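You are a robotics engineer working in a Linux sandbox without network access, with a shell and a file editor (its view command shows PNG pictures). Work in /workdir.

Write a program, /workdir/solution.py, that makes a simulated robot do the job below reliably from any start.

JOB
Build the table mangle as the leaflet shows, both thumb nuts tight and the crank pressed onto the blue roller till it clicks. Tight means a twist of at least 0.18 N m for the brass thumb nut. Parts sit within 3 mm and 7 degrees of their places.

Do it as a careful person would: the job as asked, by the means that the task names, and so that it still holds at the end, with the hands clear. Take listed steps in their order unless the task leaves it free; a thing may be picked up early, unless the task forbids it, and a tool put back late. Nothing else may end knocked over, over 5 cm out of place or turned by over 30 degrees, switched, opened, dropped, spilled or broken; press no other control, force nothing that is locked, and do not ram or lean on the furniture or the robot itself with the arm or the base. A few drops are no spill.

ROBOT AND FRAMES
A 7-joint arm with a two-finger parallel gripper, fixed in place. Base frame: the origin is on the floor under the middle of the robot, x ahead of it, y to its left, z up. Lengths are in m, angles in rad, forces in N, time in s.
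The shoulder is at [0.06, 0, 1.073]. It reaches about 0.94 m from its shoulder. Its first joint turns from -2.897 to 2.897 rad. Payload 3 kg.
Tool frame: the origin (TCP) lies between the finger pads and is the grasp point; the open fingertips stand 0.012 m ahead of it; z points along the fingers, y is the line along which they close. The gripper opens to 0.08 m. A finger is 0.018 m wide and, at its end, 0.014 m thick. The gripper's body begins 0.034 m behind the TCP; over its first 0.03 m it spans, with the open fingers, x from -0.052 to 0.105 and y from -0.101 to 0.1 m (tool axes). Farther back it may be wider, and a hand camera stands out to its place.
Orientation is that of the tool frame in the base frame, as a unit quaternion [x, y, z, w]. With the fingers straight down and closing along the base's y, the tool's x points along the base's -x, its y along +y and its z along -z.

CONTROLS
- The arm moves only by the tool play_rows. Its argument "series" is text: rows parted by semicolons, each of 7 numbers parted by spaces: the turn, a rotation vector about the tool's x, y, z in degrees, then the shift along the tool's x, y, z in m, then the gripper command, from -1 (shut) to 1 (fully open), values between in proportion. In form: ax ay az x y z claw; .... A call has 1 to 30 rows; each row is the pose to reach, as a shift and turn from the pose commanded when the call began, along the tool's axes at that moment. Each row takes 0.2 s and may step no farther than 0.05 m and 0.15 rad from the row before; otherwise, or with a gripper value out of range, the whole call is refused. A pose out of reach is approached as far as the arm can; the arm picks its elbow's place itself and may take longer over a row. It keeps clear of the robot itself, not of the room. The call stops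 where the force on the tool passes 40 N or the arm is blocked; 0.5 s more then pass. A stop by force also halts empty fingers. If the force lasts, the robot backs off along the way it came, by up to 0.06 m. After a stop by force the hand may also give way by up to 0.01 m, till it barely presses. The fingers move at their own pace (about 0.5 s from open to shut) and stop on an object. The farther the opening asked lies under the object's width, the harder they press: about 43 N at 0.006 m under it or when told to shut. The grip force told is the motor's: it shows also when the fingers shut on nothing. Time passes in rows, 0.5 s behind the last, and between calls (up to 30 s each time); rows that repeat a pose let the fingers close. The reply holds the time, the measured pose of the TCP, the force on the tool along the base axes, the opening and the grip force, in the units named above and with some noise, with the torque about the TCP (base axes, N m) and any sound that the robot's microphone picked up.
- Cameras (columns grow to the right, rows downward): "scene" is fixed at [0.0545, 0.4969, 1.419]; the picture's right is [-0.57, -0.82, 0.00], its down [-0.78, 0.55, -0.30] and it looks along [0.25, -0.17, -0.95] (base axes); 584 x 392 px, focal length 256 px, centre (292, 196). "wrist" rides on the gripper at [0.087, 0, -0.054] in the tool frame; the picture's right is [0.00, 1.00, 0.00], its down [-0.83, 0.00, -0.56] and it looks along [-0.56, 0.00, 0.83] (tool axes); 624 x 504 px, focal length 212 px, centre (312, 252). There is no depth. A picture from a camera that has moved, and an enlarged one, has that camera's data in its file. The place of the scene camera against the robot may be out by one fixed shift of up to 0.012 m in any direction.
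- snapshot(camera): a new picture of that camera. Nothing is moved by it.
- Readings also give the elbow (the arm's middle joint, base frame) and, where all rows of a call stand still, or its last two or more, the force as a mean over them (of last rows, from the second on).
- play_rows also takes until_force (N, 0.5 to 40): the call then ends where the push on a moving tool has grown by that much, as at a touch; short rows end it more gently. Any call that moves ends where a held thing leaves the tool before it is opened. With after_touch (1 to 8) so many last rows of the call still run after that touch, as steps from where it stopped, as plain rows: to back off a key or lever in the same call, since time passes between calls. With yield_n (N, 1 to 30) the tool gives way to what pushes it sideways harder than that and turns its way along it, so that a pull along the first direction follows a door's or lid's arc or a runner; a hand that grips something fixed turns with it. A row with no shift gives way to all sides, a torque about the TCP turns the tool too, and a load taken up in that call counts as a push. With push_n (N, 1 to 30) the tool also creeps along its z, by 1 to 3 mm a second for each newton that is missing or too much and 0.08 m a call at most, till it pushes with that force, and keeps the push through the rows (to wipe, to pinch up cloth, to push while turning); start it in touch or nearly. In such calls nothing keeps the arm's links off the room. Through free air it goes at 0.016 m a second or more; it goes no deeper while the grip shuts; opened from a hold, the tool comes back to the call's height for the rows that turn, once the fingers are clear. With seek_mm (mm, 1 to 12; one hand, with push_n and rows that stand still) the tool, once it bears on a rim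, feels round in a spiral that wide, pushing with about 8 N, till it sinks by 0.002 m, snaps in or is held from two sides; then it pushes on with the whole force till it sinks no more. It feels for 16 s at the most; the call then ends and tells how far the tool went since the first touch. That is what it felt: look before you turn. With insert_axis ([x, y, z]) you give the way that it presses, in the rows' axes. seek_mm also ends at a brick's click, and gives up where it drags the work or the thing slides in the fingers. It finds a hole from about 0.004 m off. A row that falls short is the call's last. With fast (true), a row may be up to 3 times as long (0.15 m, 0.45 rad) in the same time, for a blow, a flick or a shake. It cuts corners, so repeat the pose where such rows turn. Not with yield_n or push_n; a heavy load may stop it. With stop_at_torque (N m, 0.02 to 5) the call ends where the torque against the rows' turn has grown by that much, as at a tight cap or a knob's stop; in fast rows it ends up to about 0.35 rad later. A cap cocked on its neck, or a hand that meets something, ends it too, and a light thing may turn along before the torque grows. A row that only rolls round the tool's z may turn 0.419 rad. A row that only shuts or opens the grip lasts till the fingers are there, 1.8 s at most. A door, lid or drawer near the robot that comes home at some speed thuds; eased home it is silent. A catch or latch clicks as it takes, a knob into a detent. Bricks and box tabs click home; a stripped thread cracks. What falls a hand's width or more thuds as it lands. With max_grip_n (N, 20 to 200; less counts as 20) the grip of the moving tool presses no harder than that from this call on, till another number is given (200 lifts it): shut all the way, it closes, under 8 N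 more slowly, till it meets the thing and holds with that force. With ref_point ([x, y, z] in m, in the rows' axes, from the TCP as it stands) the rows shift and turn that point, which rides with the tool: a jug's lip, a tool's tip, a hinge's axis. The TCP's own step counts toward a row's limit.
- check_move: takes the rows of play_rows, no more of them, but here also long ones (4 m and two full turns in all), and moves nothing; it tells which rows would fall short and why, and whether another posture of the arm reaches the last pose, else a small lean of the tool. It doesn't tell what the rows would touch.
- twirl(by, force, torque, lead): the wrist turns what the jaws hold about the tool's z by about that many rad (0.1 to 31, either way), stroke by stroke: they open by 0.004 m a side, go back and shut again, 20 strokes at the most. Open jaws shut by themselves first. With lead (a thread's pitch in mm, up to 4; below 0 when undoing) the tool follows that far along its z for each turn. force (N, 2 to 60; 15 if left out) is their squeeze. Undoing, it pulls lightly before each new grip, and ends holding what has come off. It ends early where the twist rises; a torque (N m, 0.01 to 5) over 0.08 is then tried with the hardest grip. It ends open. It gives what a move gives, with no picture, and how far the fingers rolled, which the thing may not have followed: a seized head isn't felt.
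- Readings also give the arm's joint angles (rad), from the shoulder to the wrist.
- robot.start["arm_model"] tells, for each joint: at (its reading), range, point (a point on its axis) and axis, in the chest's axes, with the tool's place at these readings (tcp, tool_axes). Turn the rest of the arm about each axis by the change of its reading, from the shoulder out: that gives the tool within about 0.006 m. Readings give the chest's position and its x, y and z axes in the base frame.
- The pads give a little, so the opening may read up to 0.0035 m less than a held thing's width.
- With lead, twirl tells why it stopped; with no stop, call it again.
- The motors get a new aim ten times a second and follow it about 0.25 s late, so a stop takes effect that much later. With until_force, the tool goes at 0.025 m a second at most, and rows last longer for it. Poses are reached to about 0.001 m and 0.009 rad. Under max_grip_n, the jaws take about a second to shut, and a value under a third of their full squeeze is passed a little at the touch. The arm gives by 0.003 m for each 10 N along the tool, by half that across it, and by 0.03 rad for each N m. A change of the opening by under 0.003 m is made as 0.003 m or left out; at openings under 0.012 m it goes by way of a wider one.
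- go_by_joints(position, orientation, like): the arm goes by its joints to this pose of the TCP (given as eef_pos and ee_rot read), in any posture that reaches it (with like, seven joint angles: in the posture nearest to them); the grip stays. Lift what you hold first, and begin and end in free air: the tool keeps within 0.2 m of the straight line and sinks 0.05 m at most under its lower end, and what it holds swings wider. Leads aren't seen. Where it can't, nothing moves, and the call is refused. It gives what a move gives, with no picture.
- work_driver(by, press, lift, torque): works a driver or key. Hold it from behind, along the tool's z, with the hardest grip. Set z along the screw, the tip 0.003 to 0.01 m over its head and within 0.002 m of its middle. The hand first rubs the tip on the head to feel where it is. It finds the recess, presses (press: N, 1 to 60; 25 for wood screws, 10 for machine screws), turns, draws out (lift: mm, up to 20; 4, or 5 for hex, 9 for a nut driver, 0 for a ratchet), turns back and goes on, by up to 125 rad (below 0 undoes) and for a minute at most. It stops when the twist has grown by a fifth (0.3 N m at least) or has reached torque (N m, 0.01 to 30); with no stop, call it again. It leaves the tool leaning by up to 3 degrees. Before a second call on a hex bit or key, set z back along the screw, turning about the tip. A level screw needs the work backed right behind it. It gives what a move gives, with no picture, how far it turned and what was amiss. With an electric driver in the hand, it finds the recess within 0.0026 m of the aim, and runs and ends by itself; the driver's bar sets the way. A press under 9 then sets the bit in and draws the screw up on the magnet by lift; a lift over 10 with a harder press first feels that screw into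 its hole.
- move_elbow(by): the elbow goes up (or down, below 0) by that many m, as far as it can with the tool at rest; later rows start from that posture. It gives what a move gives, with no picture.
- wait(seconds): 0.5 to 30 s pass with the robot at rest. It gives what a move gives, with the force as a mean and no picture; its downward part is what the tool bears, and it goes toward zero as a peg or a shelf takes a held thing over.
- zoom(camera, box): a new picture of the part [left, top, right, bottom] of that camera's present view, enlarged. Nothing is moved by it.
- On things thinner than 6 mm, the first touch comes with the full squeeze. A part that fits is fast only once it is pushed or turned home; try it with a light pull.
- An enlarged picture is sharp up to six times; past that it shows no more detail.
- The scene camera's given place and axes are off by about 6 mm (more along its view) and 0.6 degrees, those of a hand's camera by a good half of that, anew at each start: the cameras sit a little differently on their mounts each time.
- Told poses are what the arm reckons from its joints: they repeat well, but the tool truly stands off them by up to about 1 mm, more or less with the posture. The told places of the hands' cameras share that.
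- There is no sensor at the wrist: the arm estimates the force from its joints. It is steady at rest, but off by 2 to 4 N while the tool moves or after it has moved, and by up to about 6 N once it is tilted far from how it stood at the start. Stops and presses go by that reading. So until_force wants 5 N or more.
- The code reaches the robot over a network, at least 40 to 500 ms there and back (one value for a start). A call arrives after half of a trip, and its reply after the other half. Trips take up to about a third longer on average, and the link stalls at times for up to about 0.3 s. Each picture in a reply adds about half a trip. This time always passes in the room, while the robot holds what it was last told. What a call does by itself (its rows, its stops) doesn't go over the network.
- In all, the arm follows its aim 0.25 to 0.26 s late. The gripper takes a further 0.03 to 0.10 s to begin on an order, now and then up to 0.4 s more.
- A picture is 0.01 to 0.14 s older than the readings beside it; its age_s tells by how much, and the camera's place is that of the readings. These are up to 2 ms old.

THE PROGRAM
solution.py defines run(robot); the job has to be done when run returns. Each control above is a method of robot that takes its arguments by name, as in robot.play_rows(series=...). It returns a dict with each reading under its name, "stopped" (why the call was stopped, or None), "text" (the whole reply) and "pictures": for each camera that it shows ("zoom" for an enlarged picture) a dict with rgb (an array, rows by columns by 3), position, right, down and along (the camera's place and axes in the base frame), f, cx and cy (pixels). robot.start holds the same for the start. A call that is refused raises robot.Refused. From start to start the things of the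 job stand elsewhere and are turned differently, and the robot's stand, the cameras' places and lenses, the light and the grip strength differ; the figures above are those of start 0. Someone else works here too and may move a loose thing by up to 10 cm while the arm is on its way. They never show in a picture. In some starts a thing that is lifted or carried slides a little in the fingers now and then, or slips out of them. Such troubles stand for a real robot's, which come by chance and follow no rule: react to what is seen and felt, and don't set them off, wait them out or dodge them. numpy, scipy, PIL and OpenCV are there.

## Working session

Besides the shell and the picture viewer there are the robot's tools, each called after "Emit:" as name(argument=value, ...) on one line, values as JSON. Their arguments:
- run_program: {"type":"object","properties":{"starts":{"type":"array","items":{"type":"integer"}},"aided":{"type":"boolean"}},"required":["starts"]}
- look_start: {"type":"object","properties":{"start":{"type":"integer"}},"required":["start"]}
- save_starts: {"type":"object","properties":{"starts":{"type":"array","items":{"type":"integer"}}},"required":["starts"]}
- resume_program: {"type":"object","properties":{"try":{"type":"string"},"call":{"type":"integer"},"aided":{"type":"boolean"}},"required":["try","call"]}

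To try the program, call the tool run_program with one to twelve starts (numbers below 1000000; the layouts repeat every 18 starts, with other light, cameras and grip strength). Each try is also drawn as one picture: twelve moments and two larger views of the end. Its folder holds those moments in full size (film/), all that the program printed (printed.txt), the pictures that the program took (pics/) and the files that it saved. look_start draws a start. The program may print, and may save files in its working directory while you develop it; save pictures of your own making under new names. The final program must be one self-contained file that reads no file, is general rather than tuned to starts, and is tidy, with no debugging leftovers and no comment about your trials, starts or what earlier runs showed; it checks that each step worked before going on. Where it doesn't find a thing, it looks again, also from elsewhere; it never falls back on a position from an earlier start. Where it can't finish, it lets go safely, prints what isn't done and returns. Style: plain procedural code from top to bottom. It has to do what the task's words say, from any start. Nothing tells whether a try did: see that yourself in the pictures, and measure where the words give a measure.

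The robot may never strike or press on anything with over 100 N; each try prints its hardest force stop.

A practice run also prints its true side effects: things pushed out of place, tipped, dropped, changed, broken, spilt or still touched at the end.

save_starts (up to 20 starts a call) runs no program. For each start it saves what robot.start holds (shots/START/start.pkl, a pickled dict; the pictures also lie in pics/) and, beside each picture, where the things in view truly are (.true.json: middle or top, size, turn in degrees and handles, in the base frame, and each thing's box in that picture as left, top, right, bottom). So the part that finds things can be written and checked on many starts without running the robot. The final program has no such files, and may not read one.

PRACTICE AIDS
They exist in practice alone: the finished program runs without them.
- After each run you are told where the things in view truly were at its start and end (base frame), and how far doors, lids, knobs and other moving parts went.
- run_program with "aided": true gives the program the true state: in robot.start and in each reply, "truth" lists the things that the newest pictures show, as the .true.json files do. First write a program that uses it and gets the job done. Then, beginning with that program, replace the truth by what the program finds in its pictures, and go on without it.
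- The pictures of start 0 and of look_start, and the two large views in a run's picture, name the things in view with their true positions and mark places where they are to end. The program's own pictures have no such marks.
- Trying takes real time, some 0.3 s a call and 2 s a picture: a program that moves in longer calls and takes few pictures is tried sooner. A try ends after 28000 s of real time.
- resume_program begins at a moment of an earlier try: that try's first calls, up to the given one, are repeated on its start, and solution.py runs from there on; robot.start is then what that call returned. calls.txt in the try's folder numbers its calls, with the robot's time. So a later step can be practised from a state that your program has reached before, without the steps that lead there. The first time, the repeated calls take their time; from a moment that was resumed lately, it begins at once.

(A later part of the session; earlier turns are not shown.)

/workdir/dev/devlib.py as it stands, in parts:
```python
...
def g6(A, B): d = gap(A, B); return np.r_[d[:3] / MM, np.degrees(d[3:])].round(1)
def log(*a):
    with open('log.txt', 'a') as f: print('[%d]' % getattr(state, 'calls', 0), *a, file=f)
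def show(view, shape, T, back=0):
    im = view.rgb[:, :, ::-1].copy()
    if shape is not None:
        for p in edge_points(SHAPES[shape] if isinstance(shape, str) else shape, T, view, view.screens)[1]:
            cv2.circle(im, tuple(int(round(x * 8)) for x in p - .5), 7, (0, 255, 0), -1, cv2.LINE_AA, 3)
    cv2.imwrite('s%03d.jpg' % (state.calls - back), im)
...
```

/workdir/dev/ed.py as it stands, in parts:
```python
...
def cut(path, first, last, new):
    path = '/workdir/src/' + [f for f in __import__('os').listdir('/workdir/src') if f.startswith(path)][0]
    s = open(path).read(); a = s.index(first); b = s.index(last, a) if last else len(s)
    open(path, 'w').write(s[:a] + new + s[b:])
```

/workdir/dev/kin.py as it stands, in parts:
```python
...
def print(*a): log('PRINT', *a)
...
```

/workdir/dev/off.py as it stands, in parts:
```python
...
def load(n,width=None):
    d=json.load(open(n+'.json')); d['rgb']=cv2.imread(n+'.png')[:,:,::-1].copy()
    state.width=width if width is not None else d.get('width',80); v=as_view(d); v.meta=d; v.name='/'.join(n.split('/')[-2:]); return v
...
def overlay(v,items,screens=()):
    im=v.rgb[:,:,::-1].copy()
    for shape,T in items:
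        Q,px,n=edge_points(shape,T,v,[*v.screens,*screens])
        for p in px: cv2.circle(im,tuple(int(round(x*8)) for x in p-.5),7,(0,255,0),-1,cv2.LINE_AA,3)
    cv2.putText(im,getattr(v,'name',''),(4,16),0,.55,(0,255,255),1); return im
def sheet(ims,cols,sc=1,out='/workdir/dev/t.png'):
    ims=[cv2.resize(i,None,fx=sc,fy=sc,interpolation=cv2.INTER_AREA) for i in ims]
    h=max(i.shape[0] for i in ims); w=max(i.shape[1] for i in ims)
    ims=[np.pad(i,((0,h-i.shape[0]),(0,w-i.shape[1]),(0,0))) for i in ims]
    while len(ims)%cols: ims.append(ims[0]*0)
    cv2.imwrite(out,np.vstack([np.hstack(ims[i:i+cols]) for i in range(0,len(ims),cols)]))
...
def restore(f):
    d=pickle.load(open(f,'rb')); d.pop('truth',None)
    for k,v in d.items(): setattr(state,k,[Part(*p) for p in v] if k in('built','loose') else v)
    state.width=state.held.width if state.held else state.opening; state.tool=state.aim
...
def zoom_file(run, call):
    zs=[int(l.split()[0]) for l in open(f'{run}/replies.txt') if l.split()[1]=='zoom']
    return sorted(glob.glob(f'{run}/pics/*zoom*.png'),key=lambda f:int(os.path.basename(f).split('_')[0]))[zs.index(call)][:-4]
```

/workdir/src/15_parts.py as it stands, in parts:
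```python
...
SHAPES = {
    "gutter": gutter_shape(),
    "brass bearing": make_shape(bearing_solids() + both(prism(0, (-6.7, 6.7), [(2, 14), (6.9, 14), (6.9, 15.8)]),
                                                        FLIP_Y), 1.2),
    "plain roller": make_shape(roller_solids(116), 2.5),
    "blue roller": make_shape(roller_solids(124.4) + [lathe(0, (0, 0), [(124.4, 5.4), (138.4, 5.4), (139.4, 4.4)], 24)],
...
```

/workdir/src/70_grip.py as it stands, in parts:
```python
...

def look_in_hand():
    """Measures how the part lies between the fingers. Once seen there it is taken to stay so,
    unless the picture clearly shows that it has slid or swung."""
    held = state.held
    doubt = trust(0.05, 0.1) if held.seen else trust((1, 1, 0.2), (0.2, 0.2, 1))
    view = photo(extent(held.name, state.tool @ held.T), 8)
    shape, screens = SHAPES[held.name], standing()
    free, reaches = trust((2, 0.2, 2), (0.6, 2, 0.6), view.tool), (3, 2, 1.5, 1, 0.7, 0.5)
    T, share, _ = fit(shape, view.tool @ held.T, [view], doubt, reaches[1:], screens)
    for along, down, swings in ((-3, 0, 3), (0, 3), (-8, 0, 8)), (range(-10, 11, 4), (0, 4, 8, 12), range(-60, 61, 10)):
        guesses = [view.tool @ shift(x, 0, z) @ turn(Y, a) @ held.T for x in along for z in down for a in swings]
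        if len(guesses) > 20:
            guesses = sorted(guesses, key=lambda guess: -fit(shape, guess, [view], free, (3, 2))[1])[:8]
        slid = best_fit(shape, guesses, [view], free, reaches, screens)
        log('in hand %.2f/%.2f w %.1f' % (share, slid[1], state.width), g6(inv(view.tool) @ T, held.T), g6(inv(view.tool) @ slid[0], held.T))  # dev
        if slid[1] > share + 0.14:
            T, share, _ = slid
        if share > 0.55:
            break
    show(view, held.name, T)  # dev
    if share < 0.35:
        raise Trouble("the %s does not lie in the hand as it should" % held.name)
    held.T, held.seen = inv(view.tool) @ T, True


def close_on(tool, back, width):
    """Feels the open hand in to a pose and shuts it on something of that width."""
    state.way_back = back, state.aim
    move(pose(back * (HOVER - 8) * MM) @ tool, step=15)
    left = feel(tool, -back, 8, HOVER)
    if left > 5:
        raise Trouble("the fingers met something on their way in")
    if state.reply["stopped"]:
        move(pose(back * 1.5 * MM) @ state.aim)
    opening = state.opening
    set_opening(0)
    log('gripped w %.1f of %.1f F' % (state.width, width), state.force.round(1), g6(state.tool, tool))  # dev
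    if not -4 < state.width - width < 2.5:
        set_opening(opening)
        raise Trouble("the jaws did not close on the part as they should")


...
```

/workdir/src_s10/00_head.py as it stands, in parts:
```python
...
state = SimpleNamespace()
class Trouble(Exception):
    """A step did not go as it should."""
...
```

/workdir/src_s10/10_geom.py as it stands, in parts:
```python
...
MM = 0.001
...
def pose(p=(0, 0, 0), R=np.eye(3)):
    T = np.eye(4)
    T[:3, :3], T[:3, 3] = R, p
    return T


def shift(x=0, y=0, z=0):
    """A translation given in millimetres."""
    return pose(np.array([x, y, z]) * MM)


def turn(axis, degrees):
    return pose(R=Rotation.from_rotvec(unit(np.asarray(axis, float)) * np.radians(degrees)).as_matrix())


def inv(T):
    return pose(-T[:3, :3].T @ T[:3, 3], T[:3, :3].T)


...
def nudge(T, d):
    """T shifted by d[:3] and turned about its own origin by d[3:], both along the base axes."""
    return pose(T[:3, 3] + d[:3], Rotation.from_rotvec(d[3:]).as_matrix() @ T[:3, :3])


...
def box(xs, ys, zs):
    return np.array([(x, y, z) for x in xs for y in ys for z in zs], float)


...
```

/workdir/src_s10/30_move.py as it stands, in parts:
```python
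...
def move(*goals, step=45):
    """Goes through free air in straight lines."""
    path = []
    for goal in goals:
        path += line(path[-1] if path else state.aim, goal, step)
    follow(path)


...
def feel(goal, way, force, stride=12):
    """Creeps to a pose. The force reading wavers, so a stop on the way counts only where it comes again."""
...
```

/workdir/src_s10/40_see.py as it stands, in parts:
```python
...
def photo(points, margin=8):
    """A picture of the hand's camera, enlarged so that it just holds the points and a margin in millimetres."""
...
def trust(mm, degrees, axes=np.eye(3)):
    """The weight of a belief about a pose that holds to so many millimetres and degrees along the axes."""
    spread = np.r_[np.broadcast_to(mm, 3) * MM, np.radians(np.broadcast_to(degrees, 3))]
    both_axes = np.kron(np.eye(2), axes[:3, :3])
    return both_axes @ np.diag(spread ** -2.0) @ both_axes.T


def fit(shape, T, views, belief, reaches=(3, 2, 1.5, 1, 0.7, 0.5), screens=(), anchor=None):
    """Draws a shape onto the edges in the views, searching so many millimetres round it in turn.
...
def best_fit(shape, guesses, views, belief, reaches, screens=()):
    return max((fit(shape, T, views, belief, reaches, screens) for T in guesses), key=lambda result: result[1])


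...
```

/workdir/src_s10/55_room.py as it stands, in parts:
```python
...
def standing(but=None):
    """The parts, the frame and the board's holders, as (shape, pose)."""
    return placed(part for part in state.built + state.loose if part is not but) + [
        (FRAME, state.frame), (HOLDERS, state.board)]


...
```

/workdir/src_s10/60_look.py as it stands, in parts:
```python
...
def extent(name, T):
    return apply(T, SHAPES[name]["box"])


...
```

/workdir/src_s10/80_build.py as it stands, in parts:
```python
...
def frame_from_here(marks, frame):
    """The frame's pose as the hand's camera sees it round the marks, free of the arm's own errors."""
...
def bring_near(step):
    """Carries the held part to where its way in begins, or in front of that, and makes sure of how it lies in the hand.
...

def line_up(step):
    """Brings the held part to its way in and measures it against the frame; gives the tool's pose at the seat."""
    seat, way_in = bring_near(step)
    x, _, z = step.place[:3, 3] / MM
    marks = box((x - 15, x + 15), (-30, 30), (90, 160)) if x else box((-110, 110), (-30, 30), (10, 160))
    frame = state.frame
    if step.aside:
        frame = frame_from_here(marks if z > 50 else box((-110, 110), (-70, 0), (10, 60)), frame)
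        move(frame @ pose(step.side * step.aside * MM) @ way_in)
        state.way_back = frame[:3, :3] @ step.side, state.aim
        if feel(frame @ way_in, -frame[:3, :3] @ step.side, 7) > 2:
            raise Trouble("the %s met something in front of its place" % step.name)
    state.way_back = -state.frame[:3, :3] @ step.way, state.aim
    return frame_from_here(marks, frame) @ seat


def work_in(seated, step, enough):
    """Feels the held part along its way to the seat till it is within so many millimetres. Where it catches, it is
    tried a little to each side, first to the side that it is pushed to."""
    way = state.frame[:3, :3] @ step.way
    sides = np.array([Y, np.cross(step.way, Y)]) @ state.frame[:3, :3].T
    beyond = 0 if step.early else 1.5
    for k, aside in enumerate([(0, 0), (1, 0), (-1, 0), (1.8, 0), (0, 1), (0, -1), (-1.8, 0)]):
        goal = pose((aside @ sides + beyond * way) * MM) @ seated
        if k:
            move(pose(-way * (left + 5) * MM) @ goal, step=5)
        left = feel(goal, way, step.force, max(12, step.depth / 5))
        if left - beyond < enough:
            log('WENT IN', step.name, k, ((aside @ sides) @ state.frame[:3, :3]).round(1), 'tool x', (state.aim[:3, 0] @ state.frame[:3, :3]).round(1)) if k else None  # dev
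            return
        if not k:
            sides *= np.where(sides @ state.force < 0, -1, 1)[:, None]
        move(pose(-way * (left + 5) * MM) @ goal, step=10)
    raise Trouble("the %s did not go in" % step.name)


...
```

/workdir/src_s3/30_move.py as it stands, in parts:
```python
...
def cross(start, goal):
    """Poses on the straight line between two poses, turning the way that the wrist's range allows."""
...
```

```bash
cd /workdir; cat dev/off.py dev/sp_data.py dev/ed.py; cat src/40_see.py
```

```text
import sys,json,glob,os,time,pickle
for f in sorted(glob.glob('/workdir/src/[0-8]*.py')): exec(compile(open(f).read(),f,'exec'))
np.set_printoptions(precision=2,suppress=True,linewidth=190)
_s=pickle.load(open('/workdir/shots/0/start.pkl','rb'))
state.arm={k:np.array(v) for k,v in _s['arm_model'].items()}; state.arm['chest']=np.array(_s['chest position']); state.shoulder=state.arm['chest']+state.arm['point'][0]
state.mount=np.eye(4); state.focal=212; state.leaflet=[]
def load(n,width=None):
    d=json.load(open(n+'.json')); d['rgb']=cv2.imread(n+'.png')[:,:,::-1].copy()
    state.width=width if width is not None else d.get('width',80); v=as_view(d); v.meta=d; v.name='/'.join(n.split('/')[-2:]); return v
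def true_frame(d):
    f=[t for t in json.load(open(d+'/truth.json')) if 'frame' in t['name']][0]
    return pose([*f['centre'][:2],.729])@turn(Z,f['yaw'])@shift(0,9,0)
def use(d):
    state.mount,state.frame=np.load(f'/workdir/dev/cal/{os.path.basename(d)}.npy')
def overlay(v,items,screens=()):
    im=v.rgb[:,:,::-1].copy()
    for shape,T in items:
        Q,px,n=edge_points(shape,T,v,[*v.screens,*screens])
        for p in px: cv2.circle(im,tuple(int(round(x*8)) for x in p-.5),7,(0,255,0),-1,cv2.LINE_AA,3)
    cv2.putText(im,getattr(v,'name',''),(4,16),0,.55,(0,255,255),1); return im
def sheet(ims,cols,sc=1,out='/workdir/dev/t.png'):
    ims=[cv2.resize(i,None,fx=sc,fy=sc,interpolation=cv2.INTER_AREA) for i in ims]
    h=max(i.shape[0] for i in ims); w=max(i.shape[1] for i in ims)
    ims=[np.pad(i,((0,h-i.shape[0]),(0,w-i.shape[1]),(0,0))) for i in ims]
    while len(ims)%cols: ims.append(ims[0]*0)
    cv2.imwrite(out,np.vstack([np.hstack(ims[i:i+cols]) for i in range(0,len(ims),cols)]))
def g6(A,B): d=gap(A,B); return np.r_[d[:3]/MM,np.degrees(d[3:])]
NAME={'mangle gutter':'gutter','drive roller':'blue roller','coil spring':'spring','mangle top bar':'top bar','brass thumb nut':'thumb nut','black roller crank':'crank'}
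def truths(d):
    out=[]
    for t in json.load(open(d+'/truth.json')):
        n=NAME.get(t['name'],t['name'])
        if n in SHAPES: out.append((n,np.array(t['centre']),t))
    return out
def mosaic(d,i):
    a,b=load(f'{d}/survey{i}0'),load(f'{d}/survey{i}1'); f=a.f*.75
    def span(v): return (np.array([[0,0],[624,504]])-v.centre)/v.f
    lo=np.minimum(span(a)[0],span(b)[0]); hi=np.maximum(span(a)[1],span(b)[1]); lo[0]=max(span(a)[0,0],span(b)[0,0]); hi[0]=min(span(a)[1,0],span(b)[1,0])
    size=((hi-lo)*f).astype(int); g=np.stack(np.meshgrid(np.arange(size[0]),np.arange(size[1])),-1)+.5; flat=g/f+lo
    im=sample(a.rgb,flat*a.f+a.centre); pb=flat*b.f+b.centre; m=inside(b,pb,0)&~inside(a,flat*a.f+a.centre,0); im[m]=sample(b.rgb,pb)[m]
    state.width=80; v=as_view(dict(a.meta,rgb=im,f=f,cx=-lo[0]*f,cy=-lo[1]*f)); v.name=f'{d[-2:]}/{i}'; return v
def log(*a): print(*a)
def restore(f):
    d=pickle.load(open(f,'rb')); d.pop('truth',None)
    for k,v in d.items(): setattr(state,k,[Part(*p) for p in v] if k in('built','loose') else v)
    state.width=state.held.width if state.held else state.opening; state.tool=state.aim
def paths(f):
    for l in open(f):
        q0,aim,ser,q1=json.loads(l); aim=np.array(aim)
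        rows=[np.array(r.split(),float) for r in ser.split(';')]
        yield np.array(q0),[aim@pose(r[3:6],Rotation.from_rotvec(np.radians(r[:3])).as_matrix()) for r in rows],np.array(q1)
def seen_log(*a): pass
def show(*a): pass
def keep_views(*a): pass
def built_log(*a): pass
def checkpoint(*a): pass
def zoom_file(run, call):
    zs=[int(l.split()[0]) for l in open(f'{run}/replies.txt') if l.split()[1]=='zoom']
    return sorted(glob.glob(f'{run}/pics/*zoom*.png'),key=lambda f:int(os.path.basename(f).split('_')[0]))[zs.index(call)][:-4]
exec(open('/workdir/dev/off.py').read())
import re
def cases(pattern, runs='runs/0[23][0-9]_*'):
    out=[]
    for d in sorted(glob.glob('/workdir/'+runs)):
        if not os.path.exists(d+'/log.txt') or not os.path.exists(d+'/replies.txt'): continue
        cps=sorted((int(re.search(r'cp(\d+)',f).group(1)),f) for f in glob.glob(d+'/cp*.pkl'))
        zs=[int(l.split()[0]) for l in open(d+'/replies.txt') if len(l.split())>1 and l.split()[1]=='zoom']
        files=sorted(glob.glob(d+'/pics/*zoom*.png'),key=lambda f:int(os.path.basename(f).split('_')[0]))
        if len(files)!=len(zs): continue
        seen=set()
        for l in open(d+'/log.txt'):
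            m=re.match(r'\[(\d+)\] match (.*?) (\d\.\d\d) \[(.*?)\] .*truth (.*) T(\d+) \[(.*?)\]',l)
            if not m or not re.search(pattern,l): continue
            c=int(m.group(1))
            if c in seen or c not in zs: continue
            seen.add(c); k=zs.index(c); cp=[f for n,f in cps if n<=c and n>12] 
            if not cp: continue
            out.append(SimpleNamespace(run=os.path.basename(d),call=c,got=m.group(2),score=float(m.group(3)),p=np.array(m.group(4).split(),float),true=m.group(5),tilt=int(m.group(6)),delta=np.array(m.group(7).split(),float),cp=cp[-1],pics=[files[k-1][:-4],files[k][:-4]]))
    return out
def enter(c):
    state.board=None; state.held=None; state.grey=None; state.opening=80
    restore(c.cp)
    if state.board is None: state.board=state.frame
    if not isinstance(state.leaflet,list): state.leaflet=[]
    c.spot=apply(state.board,c.p*MM); c.truth=c.spot-c.delta*MM
    state.loose=[p for p in state.loose if np.linalg.norm(centre_of(p)-c.truth)>0.015 or c.true=='feed shelf']
    views=[load(f,80) for f in c.pics]
    if state.grey is None:
        later=[pickle.load(open(f,'rb')).get('grey') for f in glob.glob(os.path.dirname(c.cp)+'/cp*.pkl')]
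        state.grey=next(g for g in later if g is not None)
    return views
def sub(path, old, new, count=1):
    path = '/workdir/src/' + [f for f in __import__('os').listdir('/workdir/src') if f.startswith(path)][0]
    s = open(path).read()
    assert old in s, (path, old)
    open(path, 'w').write(s.replace(old, new, count))
def cut(path, first, last, new):
    path = '/workdir/src/' + [f for f in __import__('os').listdir('/workdir/src') if f.startswith(path)][0]
    s = open(path).read(); a = s.index(first); b = s.index(last, a) if last else len(s)
    open(path, 'w').write(s[:a] + new + s[b:])

# ---------------------------------------------------------------- pictures, and fitting shapes to their edges

WRIST_SIZE = np.array([624, 504])


@cache
def hand_shapes(opening):
    pads, fingers = hand_solids(opening)
    return make_shape(pads, 0.8), make_shape(fingers, 2.5)


def as_view(picture):
    """A picture with its camera's pose; for the hand's camera that is set right by the measured mount."""
    axes = Rotation.from_matrix(np.c_[picture["right"], picture["down"], picture["along"]]).as_matrix()
    told = pose(picture["position"], axes)
    tool = told @ inv(CAMERA)
    pads, fingers = hand_shapes(round(state.width, 1))
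    return SimpleNamespace(rgb=picture["rgb"], soft=cv2.GaussianBlur(picture["rgb"].astype(np.float32), (0, 0), 0.8),
                           told=told, camera=told @ state.mount, tool=tool, f=picture["f"], pads=pads,
                           centre=np.array([picture["cx"], picture["cy"]]), screens=[(fingers, tool), (BODY, tool)])


def project(view, points):
    Q = apply(inv(view.camera), points)
    return Q[..., :2] / np.maximum(Q[..., 2:], 0.01) * view.f + view.centre


def rays_to_height(view, pixels, z):
    """Where the pixels' rays meet the level z."""
    flat = (np.asarray(pixels) - view.centre) / view.f
    ray = np.concatenate([flat, np.ones_like(flat[..., :1])], -1) @ view.camera[:3, :3].T
    return view.camera[:3, 3] + ray * (z - view.camera[2, 3]) / np.minimum(ray[..., 2:], -0.02)


def sample(image, pixels):
    at = (pixels - 0.5).astype(np.float32)
    return cv2.remap(image, at[..., 0], at[..., 1], cv2.INTER_LINEAR, borderMode=cv2.BORDER_REPLICATE)


def inside(view, pixels, border=4):
    return ((pixels > border) & (pixels < np.array(view.rgb.shape[1::-1]) - border)).all(-1)


def photo(points, margin=8):
    """A picture of the hand's camera, enlarged so that it just holds the points and a margin in millimetres."""
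    Q = apply(inv(state.tool @ CAMERA @ state.mount), np.reshape(points, (-1, 3)))
    scale = state.focal / np.maximum(Q[:, 2:], 0.03)
    pixels = Q[:, :2] * scale + WRIST_SIZE / 2
    low = np.clip((pixels - margin * MM * scale).min(0), 0, WRIST_SIZE)
    high = np.clip((pixels + margin * MM * scale).max(0), 0, WRIST_SIZE)
    half = WRIST_SIZE / 2 * np.clip(((high - low) / WRIST_SIZE).max(), 1 / 6, 0.95)
    middle = np.clip((low + high) / 2, half, WRIST_SIZE - half)
    reply = state.robot.zoom(camera="wrist", box=[int(round(v)) for v in (*(middle - half), *(middle + half))])
    return as_view(reply["pictures"]["zoom"])


def edge_points(shape, T, view, screens):
    """The shape's edge points that show: in the camera's frame, in pixels, and their normals in the picture."""
    index = seen_edges(shape, T, view.camera[:3, 3], screens)
    to_camera = inv(view.camera) @ T
    Q = apply(to_camera, shape["p"][index])
    flat = Q[:, :2] / np.maximum(Q[:, 2:], 0.01)
    along = shape["along"][index] @ to_camera[:3, :3].T
    normal = unit(along[:, :2] - flat * along[:, 2:])[:, ::-1] * [-1, 1]
    pixels = flat * view.f + view.centre
    keep = inside(view, pixels) & (Q[:, 2] > 0.02)
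    return Q[keep], pixels[keep], normal[keep]


def nearest_edges(view, pixels, normal, reach):
    """How many pixels along its normal each point lies from a picture edge, and that edge's contrast."""
    steps = np.arange(-reach - 2, reach + 3)
    across = pixels[:, None] + steps[None, :, None] * normal[:, None]
    sideways = normal[:, None, ::-1] * [-1, 1]
    profile = sum(sample(view.soft, across + k * sideways) for k in (-2, 0, 2)) / 3
    slope = np.linalg.norm(profile[:, 2:] - profile[:, :-2], axis=2) / 2
    before, here, after = slope[:, :-2], slope[:, 1:-1], slope[:, 2:]
    contrast = ((here >= before) & (here > after)) * here / (profile[:, 2:-2].mean(2) + 25)
    best = (np.minimum(contrast, 0.15) * np.exp(-0.5 * (steps[2:-2] / (0.6 * reach)) ** 2)).argmax(1)
    pick = np.arange(len(best)), best
    between = 0.5 * (before - after)[pick] / np.minimum((before - 2 * here + after)[pick], -1e-6)
    return steps[2:-2][best] + np.clip(between, -0.5, 0.5), contrast[pick]


def trust(mm, degrees, axes=np.eye(3)):
    """The weight of a belief about a pose that holds to so many millimetres and degrees along the axes."""
    spread = np.r_[np.broadcast_to(mm, 3) * MM, np.radians(np.broadcast_to(degrees, 3))]
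    both_axes = np.kron(np.eye(2), axes[:3, :3])
    return both_axes @ np.diag(spread ** -2.0) @ both_axes.T


def fit(shape, T, views, belief, reaches=(3, 2, 1.5, 1, 0.7, 0.5), screens=(), anchor=None):
    """Draws a shape onto the edges in the views, searching so many millimetres round it in turn.
    Gives the pose, the share of the shape's edge points that lie on a picture edge, and the pose's weight."""
    anchor = T if anchor is None else anchor
    for reach_mm in reaches:
        H, b, hits = np.zeros((6, 6)), np.zeros(6), [np.zeros(5)]
        for view in views:
            Q, pixels, normal = edge_points(shape, T, view, [*view.screens, *screens])
            if len(Q) < 5:
                continue
            per_mm = view.f * MM / np.median(Q[:, 2])
            reach = max(3, int(reach_mm * per_mm))
            offset, contrast = nearest_edges(view, pixels, normal, reach)
            rate = np.c_[normal, -(normal * Q[:, :2]).sum(1) / Q[:, 2]] * (view.f / Q[:, 2:]) @ view.camera[:3, :3].T
            J = np.c_[rate, np.cross(apply(view.camera, Q) - T[:3, 3], rate)]
            weight = np.clip((contrast - 0.01) / 0.04, 0, 1) / (1 + (offset / (0.4 * reach)) ** 2) / 4
            H += J.T @ (J * weight[:, None])
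            b += J.T @ (weight * offset)
            hits.append(np.clip((contrast - 0.015) / 0.03, 0, 1) * (np.abs(offset) < max(1.3, 0.4 * per_mm)))
        T = nudge(T, np.linalg.solve(H + belief, b + belief @ gap(anchor, T)))
    return T, np.concatenate(hits).mean(), H


def best_fit(shape, guesses, views, belief, reaches, screens=()):
    return max((fit(shape, T, views, belief, reaches, screens) for T in guesses), key=lambda result: result[1])


def silhouette(view, shape, T):
    mask = np.zeros(view.rgb.shape[:2], np.uint8)
    for solid in shape["solids"]:
        pixels = np.clip(project(view, apply(T, solid)) - 0.5, -4000, 4000)
        cv2.fillConvexPoly(mask, cv2.convexHull(np.int32(pixels * 8)), 1, shift=3)
    return mask


def edge_maps(view, shrink):
    """For eight directions of an edge's normal, how surely one lies at each pixel of the shrunk picture."""
    small = cv2.resize(view.rgb.astype(np.float32), None, fx=1 / shrink, fy=1 / shrink, interpolation=cv2.INTER_AREA)
    small = cv2.GaussianBlur(small, (0, 0), 0.8)
    down, right = np.gradient(small, axis=(0, 1))
    a = np.arange(8)[:, None, None, None] * np.pi / 8
    slope = np.linalg.norm(np.cos(a) * right + np.sin(a) * down, axis=3)
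    return np.clip((slope / (small.mean(2) + 25) - 0.02) / 0.08, 0, 1) * (slope / (slope.max(0) + 1e-6)) ** 6


def search(shape, guesses, view, cell, window, keep, tint=None):
    """Slides each guess over the picture, in steps of cell and by up to window millimetres; gives the best few as
    (score, pose). With a tint, the pixels of the right colour, the shape's first solid has to lie on those."""
    middle, body = shape["corners"].mean(0), shape["solids"][0]
    core = 0.3 * body.mean(0) + 0.7 * body[::1 + len(body) // 12]
    if not guesses:
        return []
    per_mm = view.f * MM / np.median([apply(inv(view.camera) @ T, middle)[2] for T in guesses[::7]])
    shrink = max(1, cell * per_mm)
    reach = int(window * per_mm / shrink) + 1
    maps = edge_maps(view, shrink)
    tint = np.ones_like(maps[0]) if tint is None else cv2.resize(np.float32(tint), maps.shape[:0:-1])
    maps = np.pad([*maps, tint], ((0, 0), (reach + 1,) * 2, (reach + 1,) * 2)).astype(np.float32)
    slides = np.mgrid[-reach:reach + 1, -reach:reach + 1].reshape(2, -1).T

    def slid(layers, pixels):
        column, row = (pixels / shrink).astype(int).T + reach + 1
        at = np.ravel_multi_index((layers, row, column), maps.shape, mode="clip")
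        return maps.take(at[:, None] + slides @ [1, maps.shape[2]], mode="clip").mean(0)

    found = []
    for T in guesses:
        _, pixels, normal = edge_points(shape, T, view, ())
        if len(pixels) < 20:
            continue
        some = np.linspace(0, len(pixels) - 1, min(len(pixels), 90)).astype(int)
        direction = np.round(np.arctan2(normal[some, 1], normal[some, 0]) * 8 / np.pi).astype(int) % 8
        scores = slid(direction, pixels[some]) * (0.2 + 0.8 * slid(8, project(view, apply(T, core))))
        centre = apply(T, middle)
        moved = rays_to_height(view, project(view, centre) + slides[scores.argmax()] * shrink, centre[2])
        found.append((scores.max(), pose(moved - centre) @ T))
    return sorted(found, key=lambda item: -item[0])[:keep]
```

```bash
cd /workdir; cat > /tmp/e1.py <<'EOF'
exec(open('/workdir/dev/ed.py').read())
cut('70', 'def look_in_hand():', 'def close_on(', '''def look_in_hand():
    """Measures how the part lies between the fingers. Once seen there it is taken to stay so,
    unless the picture clearly shows that it has swung about the line of closing, or else that it has slid."""
    held = state.held
    doubt = trust(0.05, 0.1) if held.seen else trust((1, 1, 0.2), (0.2, 0.2, 1))
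    view = photo(extent(held.name, state.tool @ held.T), 8)
    shape, screens = SHAPES[held.name], standing()
    free, reaches = trust((2, 0.2, 2), (0.6, 2, 0.6), view.tool), (3, 2, 1.5, 1, 0.7, 0.5)
    T, share, _ = fit(shape, view.tool @ held.T, [view], doubt, reaches[1:], screens)
    guesses = [view.tool @ turn(Y, a) @ held.T for a in (-3, -1.5, 1.5, 3)]
    if held.name == "black bearing" and held.width < 12:
        guesses += [view.tool @ held.T @ turn(Z, a) for a in (-16, -12, -8, -4, 4, 8, 12, 16)]
    swung = best_fit(shape, guesses, [view], doubt, reaches[1:], screens)
    log('swung %.2f/%.2f' % (share, swung[1]), g6(inv(view.tool) @ swung[0], held.T))  # dev
    if swung[1] > share + 0.06:
        T, share, _ = swung
    for along, down, swings in ((-3, 0, 3), (0, 3), (-8, 0, 8)), (range(-10, 11, 4), (0, 4, 8, 12), range(-60, 61, 10)):
        guesses = [view.tool @ shift(x, 0, z) @ turn(Y, a) @ held.T for x in along for z in down for a in swings]
        if len(guesses) > 20:
            guesses = sorted(guesses, key=lambda guess: -fit(shape, guess, [view], free, (3, 2))[1])[:8]
        slid = best_fit(shape, guesses, [view], free, reaches, screens)
        log('in hand %.2f/%.2f w %.1f' % (share, slid[1], state.width), g6(inv(view.tool) @ T, held.T), g6(inv(view.tool) @ slid[0], held.T))  # dev
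        if slid[1] > share + 0.14:
            T, share, _ = slid
        if share > 0.55:
            break
    show(view, held.name, T)  # dev
    if share < 0.35:
        raise Trouble("the %s does not lie in the hand as it should" % held.name)
    held.T, held.seen = inv(view.tool) @ T, True


''')
cut('80', 'def line_up(step):', 'def work_in(', '''def slide_in(goal, way):
    """Feels the held part level along a way to a pose. Where it meets something, it is tried a little to each side.
    Gives the shift that got it there."""
    left = None
    for mm in 0, 3, -3, 6, -6:
        aside = pose(np.cross(way, Z) * mm * MM)
        if mm:
            move(pose(-way * (left + 6) * MM) @ aside @ goal, step=5)
        left = feel(aside @ goal, way, 7)
        if left < 2:
            log('SLID IN', mm) if mm else None  # dev
            return aside
        move(pose(-way * (left + 6) * MM) @ aside @ goal, step=10)
    raise Trouble("the %s met something in front of its place" % state.held.name)


def line_up(step):
    """Brings the held part to its way in and measures it against the frame; gives the tool's pose at the seat."""
    seat, way_in = bring_near(step)
    x, _, z = step.place[:3, 3] / MM
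    marks = box((x - 15, x + 15), (-30, 30), (90, 160)) if x else box((-110, 110), (-30, 30), (10, 160))
    frame, aside = state.frame, np.eye(4)
    if step.aside:
        frame = frame_from_here(marks if z > 50 else box((-110, 110), (-70, 0), (10, 60)), frame)
        move(frame @ pose(step.side * step.aside * MM) @ way_in)
        state.way_back = frame[:3, :3] @ step.side, state.aim
        aside = slide_in(frame @ way_in, -frame[:3, :3] @ step.side)
    state.way_back = -state.frame[:3, :3] @ step.way, state.aim
    return aside @ frame_from_here(marks, frame) @ seat


''')
EOF
python /tmp/e1.py; cat src/55_room.py
```

```text
# ---------------------------------------------------------------- room for the hand, and ways through it

AMPLE = 30


def clearance(shape, T, other, place):
    """Millimetres between two shapes (a little less near corners), up to AMPLE; below zero they overlap."""
    least = AMPLE
    to_other = inv(place) @ T
    for moved, fixed, between in (shape, other, to_other), (other, shape, inv(to_other)):
        low, high = fixed["span"] + [[-AMPLE * MM], [AMPLE * MM]]
        corners = apply(between, moved["box"])
        if (corners.min(0) > high).any() or (corners.max(0) < low).any():
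            return AMPLE
        points = apply(between, moved["skin"])
        points = points[((points > low) & (points < high)).all(1)]
        if len(points):
            least = min(least, -depth_in(fixed, points).max() / MM)
    return least


def ground():
    """The board, the table, the walls at its ends and what stands behind the board."""
    return [(shape, state.board) for shape in (BOARD, TABLE, BASKETS, *WALLS)] + state.leaflet


def placed(parts):
    return [(SHAPES[part.name], part.T) for part in parts]


def standing(but=None):
    """The parts, the frame and the board's holders, as (shape, pose)."""
    return placed(part for part in state.built + state.loose if part is not but) + [
        (FRAME, state.frame), (HOLDERS, state.board)]


def least_room(shape, T, things):
    return min([AMPLE] + [clearance(shape, T, *thing) for thing in things])


def hand_room(tool, opening, but=None):
    """The hand's least clearance. The fingers may come close to the ground and to the part named,
    and their own clearance counts double, as their place is well known."""
    return min(least_room(PALM, tool, ground() + standing()),
               2 * least_room(hand_shapes(round(opening))[1], tool, standing(but)))


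def room_above(tool):
    """The palm's least clearance on its way down to a pose from high above."""
    return min(least_room(PALM, raised(tool, mm), ground() + standing()) for mm in range(25, 150, 25))


def free_room(tool):
    """The least clearance of the hand and of what it holds."""
    things = ground() + standing()
    moving = [(PALM, tool), (hand_shapes(round(max(state.width, state.opening)))[1], tool)]
    if state.held:
        moving.append((SHAPES[state.held.name], tool @ state.held.T))
    return min(least_room(shape, T, things) for shape, T in moving)


def in_reach(*tools):
    return reach_margins(tools)[1].min() > 0.08


def arm_follows(path):
    return follows(path, state.joints, min(0.04, joint_margin(state.joints) - 0.02))


def raise_elbow():
    """The elbow drifts aside as the arm goes to and fro; this brings it up again."""
    upright, margin = elbow_up(state.tool)
    sunk = np.diff(arm_chain([state.joints, upright[0]])[2][:, 3, 2])[0]
    if sunk > 0.012 and margin[0] > 0.1 and abs(state.joints[4]) < 1.5:
        note(state.robot.move_elbow(by=float(sunk)))
        log('elbow %.3f' % sunk, state.joints, g6(state.tool, state.aim))  # dev


def glide(goal):
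    """Goes straight to a pose, well above everything."""
    for path in crossings(state.aim, goal):
        if arm_follows(path):
            return follow(path)
    raise Trouble("the arm cannot get to a pose")


def keeps_clear(start, path, room):
    return all(free_room(T) >= room for A, B in zip([start] + path, path) for T in line(A, B, 20, 8))


def way_to(goal, then=()):
    """The lowest way to a pose that keeps clear of everything: up, across and down, or straight where it is near.
    It has to leave the arm in a posture in which it can then go on through some further poses."""
    onward = [T for A, B in zip([goal, *then], then) for T in line(A, B, 15)]
    at_start, at_goal, aloft = (min(18, min(map(free_room, poses)) - 1.5)
                                for poses in ([state.aim], [goal], [raised(state.aim, 300), raised(goal, 300)]))
    mm, degrees = distance(state.aim, goal)
    straight = line(state.aim, goal, 15)
    if mm < 90 and degrees < 20 and arm_follows(straight + onward):
        if keeps_clear(state.aim, straight, min(at_start, at_goal)):
            return straight
    lowest = max(state.aim[2, 3], goal[2, 3])
    for z in lowest, *np.arange(lowest + 0.02, max(lowest + 0.07, state.board[2, 3] + 0.36), 0.02):
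        start, end = at_height(state.aim, z), at_height(goal, z)
        up, down = line(state.aim, start, 30), line(end, goal, 25)
        for across in crossings(start, end):
            if arm_follows(up + across + down + onward):
                if not keeps_clear(start, across, aloft):
                    break
                free = keeps_clear(state.aim, up, min(at_start, 1.5)) and keeps_clear(end, down, min(at_goal, 4))
                return up + across + down if free else None
    return None


def easy_poses(near):
    """Upright poses of the tool, in the direction of a pose from the shoulder, at which the arm has much play."""
    out = pose(state.shoulder) @ turn(Z, heading(near[:3, 3] - state.shoulder))
    return [at_height(out @ shift(mm), state.board[2, 3] + height * MM) @ pointing_down(yaw)
            for height, mm in ((130, 450), (220, 500), (290, 440)) for yaw in (180, 90, -90)]


def stepping_stones(goal):
    """The easy poses from which the arm gets to a pose."""
    stones = easy_poses(goal)
    for easy, joints in zip(stones, elbow_up(stones)[0]):
        end = at_height(goal, max(easy[2, 3], goal[2, 3]))
        if any(follows(across + line(end, goal, 25), joints, 0.1) for across in crossings(easy, end)):
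            yield easy


def approachable(tool):
    """Whether the hand can come down to a pose; where it leans far, the arm may have no way into that posture."""
    return room_above(tool) > 6 and (tilt_of(-tool[:3, 2]) < 20 or next(stepping_stones(tool), None) is not None)


def swing_over(goal):
    """Goes by the joints to a pose over the goal, in the posture that suits it best; tells whether there was room."""
    least = min(25, free_room(state.aim) - 1.5)
    for height, roll in product((290, 230, 170, 110), (0, -2, 2)):
        over = at_height(goal, max(goal[2, 3], state.board[2, 3] + height * MM))
        (joints,), (margin,) = elbow_up(goal, roll)
        joints, on_the_way = track(line(goal, over, 25), joints)
        swing = arm_chain(np.linspace(state.joints, joints, 30))[0]
        if min(margin, on_the_way) > 0.06 and all(free_room(T) > least for T in swing[1:]):
            reply = note(state.robot.go_by_joints(position=over[:3, 3].tolist(), like=joints.tolist(),
                                                  orientation=Rotation.from_matrix(over[:3, :3]).as_quat().tolist()))
            log('SWING', joints, state.joints, g6(state.tool, over))  # dev
            state.aim = state.tool
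            check_hold(reply)
            return True
    return False


def way_out():
    """A short way out of a corner: to where the joints have more play and the hand more room and height."""
    upright = Rotation.align_vectors([-Z], [state.aim[:3, 2]])[0].as_rotvec()
    room, best, most = min(8, free_room(state.aim) - 1.5), [], -np.inf
    for x, y, z, share, yaw in product((-35, 0, 35), (-35, 0, 35), (0, 15, 40), (0, 0.4), (-0.45, 0, 0.45)):
        path = line(state.aim, nudge(state.aim, np.r_[x * MM, y * MM, z * MM, share * upright + yaw * Z]), 15)
        joints, least = track(path, state.joints)
        if path and least > min(0.03, joint_margin(state.joints) - 0.02):
            gain = 100 * min(joint_margin(joints), 0.4) + min(free_room(path[-1]), 25) + z / 5
            if gain > most and keeps_clear(state.aim, path, room):
                best, most = path, gain
    log('WAY OUT', len(best), most)  # dev
    return best


def travel(goal, then=()):
    """Goes to a pose; where the arm cannot get there at once, by way of an easier one or by its joints."""
    for attempt in range(8):
        if free_room(state.aim) > 6:
            raise_elbow()
        if (way := way_to(goal, then)) is not None:
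            return follow(way)
        log('DETOUR', state.joints, on_board(state.aim[:3, 3]), on_board(goal[:3, 3]), free_room(goal)); checkpoint()  # dev
        if attempt % 2 == 0 or not swing_over(goal):
            stones = chain(stepping_stones(goal), easy_poses(state.aim))
            ways = (way_to(easy) for easy in stones if free_room(easy) > 18 and max(distance(easy, state.aim)) > 5)
            follow(next((way for way in ways if way), None) or way_out())
    raise Trouble("no clear way was found")


def carry_to(goal, then):
    """Carries the held part low over the board till it is in front of its place, and lifts it only there."""
    front = pose(state.frame[:3, 1] * (-130 * MM - apply(inv(state.frame), goal[:3, 3])[1])) @ goal
    low = at_height(front, state.aim[2, 3] + 10 * MM)
    if goal[2, 3] > low[2, 3] + 60 * MM and distance(low, state.aim)[0] > 80 and free_room(low) > 20:
        follow(way_to(low, [front, goal, *then]) or [])
    travel(goal, then)


def draw_back():
    """Leaves a tight place by the way that the hand came in."""
    if state.way_back is not None:
        (way, start), state.way_back = state.way_back, None
        move(pose(way * max(0, (start - state.aim)[:3, 3] @ way)) @ state.aim, step=10)


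def back_out(mm):
    """Draws the open hand back along its fingers."""
    state.way_back = -state.aim[:3, 2], state.aim @ shift(z=-mm)
    draw_back()
```

```bash
cd /workdir; cat > dev/ih.py <<'EOF'
exec(open('/workdir/dev/off.py').read())
def case(run, cp, call, undo, width, seen):
    d='/workdir/runs/'+run; restore(f'{d}/cp{cp:03d}.pkl')
    T=state.held.T
    for u in undo: T=nudge(T,-np.r_[np.array(u[:3])*MM,np.radians(u[3:])])
    state.held.T=T; state.held.seen=seen
    v=load(zoom_file(d,call),width); state.tool=v.tool; state.width=width
    globals()['photo']=lambda *a: v
    print('---',run,call); t=time.time()
    try: look_in_hand()
    except Trouble as e: print(e)
    print('result',g6(state.held.T,T),'%.1fs'%(time.time()-t))
    return overlay(v,[(SHAPES[state.held.name],v.tool@state.held.T)])
ims=[case('036_start82',80,72,[[-2.4,0,-.2,-.1,-2.5,-.1]],55.4,True),
 case('036_start77',76,70,[],2.4,True),
 case('036_start77',365,364,[[22.3,.3,-7.6,.2,47.8,.3]],8.2,False),
 case('036_start77',392,388,[[0,0,1.9,1.5,2,-4.5],[-1.5,-1,-.4,2.8,-2.2,-5.3]],8.2,False),
 case('036_start77',392,392,[[0,0,1.9,1.5,2,-4.5]],7.8,True)]
sheet(ims,3,0.8)
EOF
python dev/ih.py
```

```text
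--- 036_start82 72
swung 0.71/0.72 [ 0.3  -0.01  1.25 -0.01  1.62  0.03]
in hand 0.71/0.87 w 55.4 [ 0.    0.03 -0.   -0.02  0.05  0.08] [-2.28 -0.12  0.86 -0.08 -0.8   0.13]
result [-2.28 -0.12  0.86 -0.08 -0.8   0.13] 0.7s
--- 036_start77 70
swung 0.75/0.60 [-0.47  0.01  1.04  0.02 -1.39  0.09]
in hand 0.75/0.75 w 2.4 [-0.    0.    0.02  0.06  0.03  0.06] [-0.68  0.06  0.06  0.52  0.2  -0.04]
result [-0.    0.    0.02  0.06  0.03  0.06] 0.7s
--- 036_start77 364
swung 0.26/0.81 [  0.23   0.14  -0.08   2.47  -0.03 -14.12]
in hand 0.81/0.37 w 8.2 [  0.23   0.14  -0.08   2.47  -0.03 -14.12] [ 9.04  0.2  -7.1  -1.25 -5.57  1.09]
result [  0.23   0.14  -0.08   2.47  -0.03 -14.12] 0.7s
--- 036_start77 388
swung 0.41/0.93 [ -0.53   0.11  -0.24   1.68  -0.05 -10.22]
in hand 0.93/0.78 w 8.2 [ -0.53   0.11  -0.24   1.68  -0.05 -10.22] [-0.33 -0.88  0.1   2.56  1.69 -5.14]
result [ -0.53   0.11  -0.24   1.68  -0.05 -10.22] 0.7s
--- 036_start77 392
swung 0.51/0.66 [ 0.09 -0.01  0.12  0.83 -0.03 -3.93]
in hand 0.66/0.89 w 7.8 [ 0.09 -0.01  0.12  0.83 -0.03 -3.93] [-0.01 -0.02  1.91  1.52  2.02 -4.47]
result [-0.01 -0.02  1.91  1.52  2.02 -4.47] 0.6s
```

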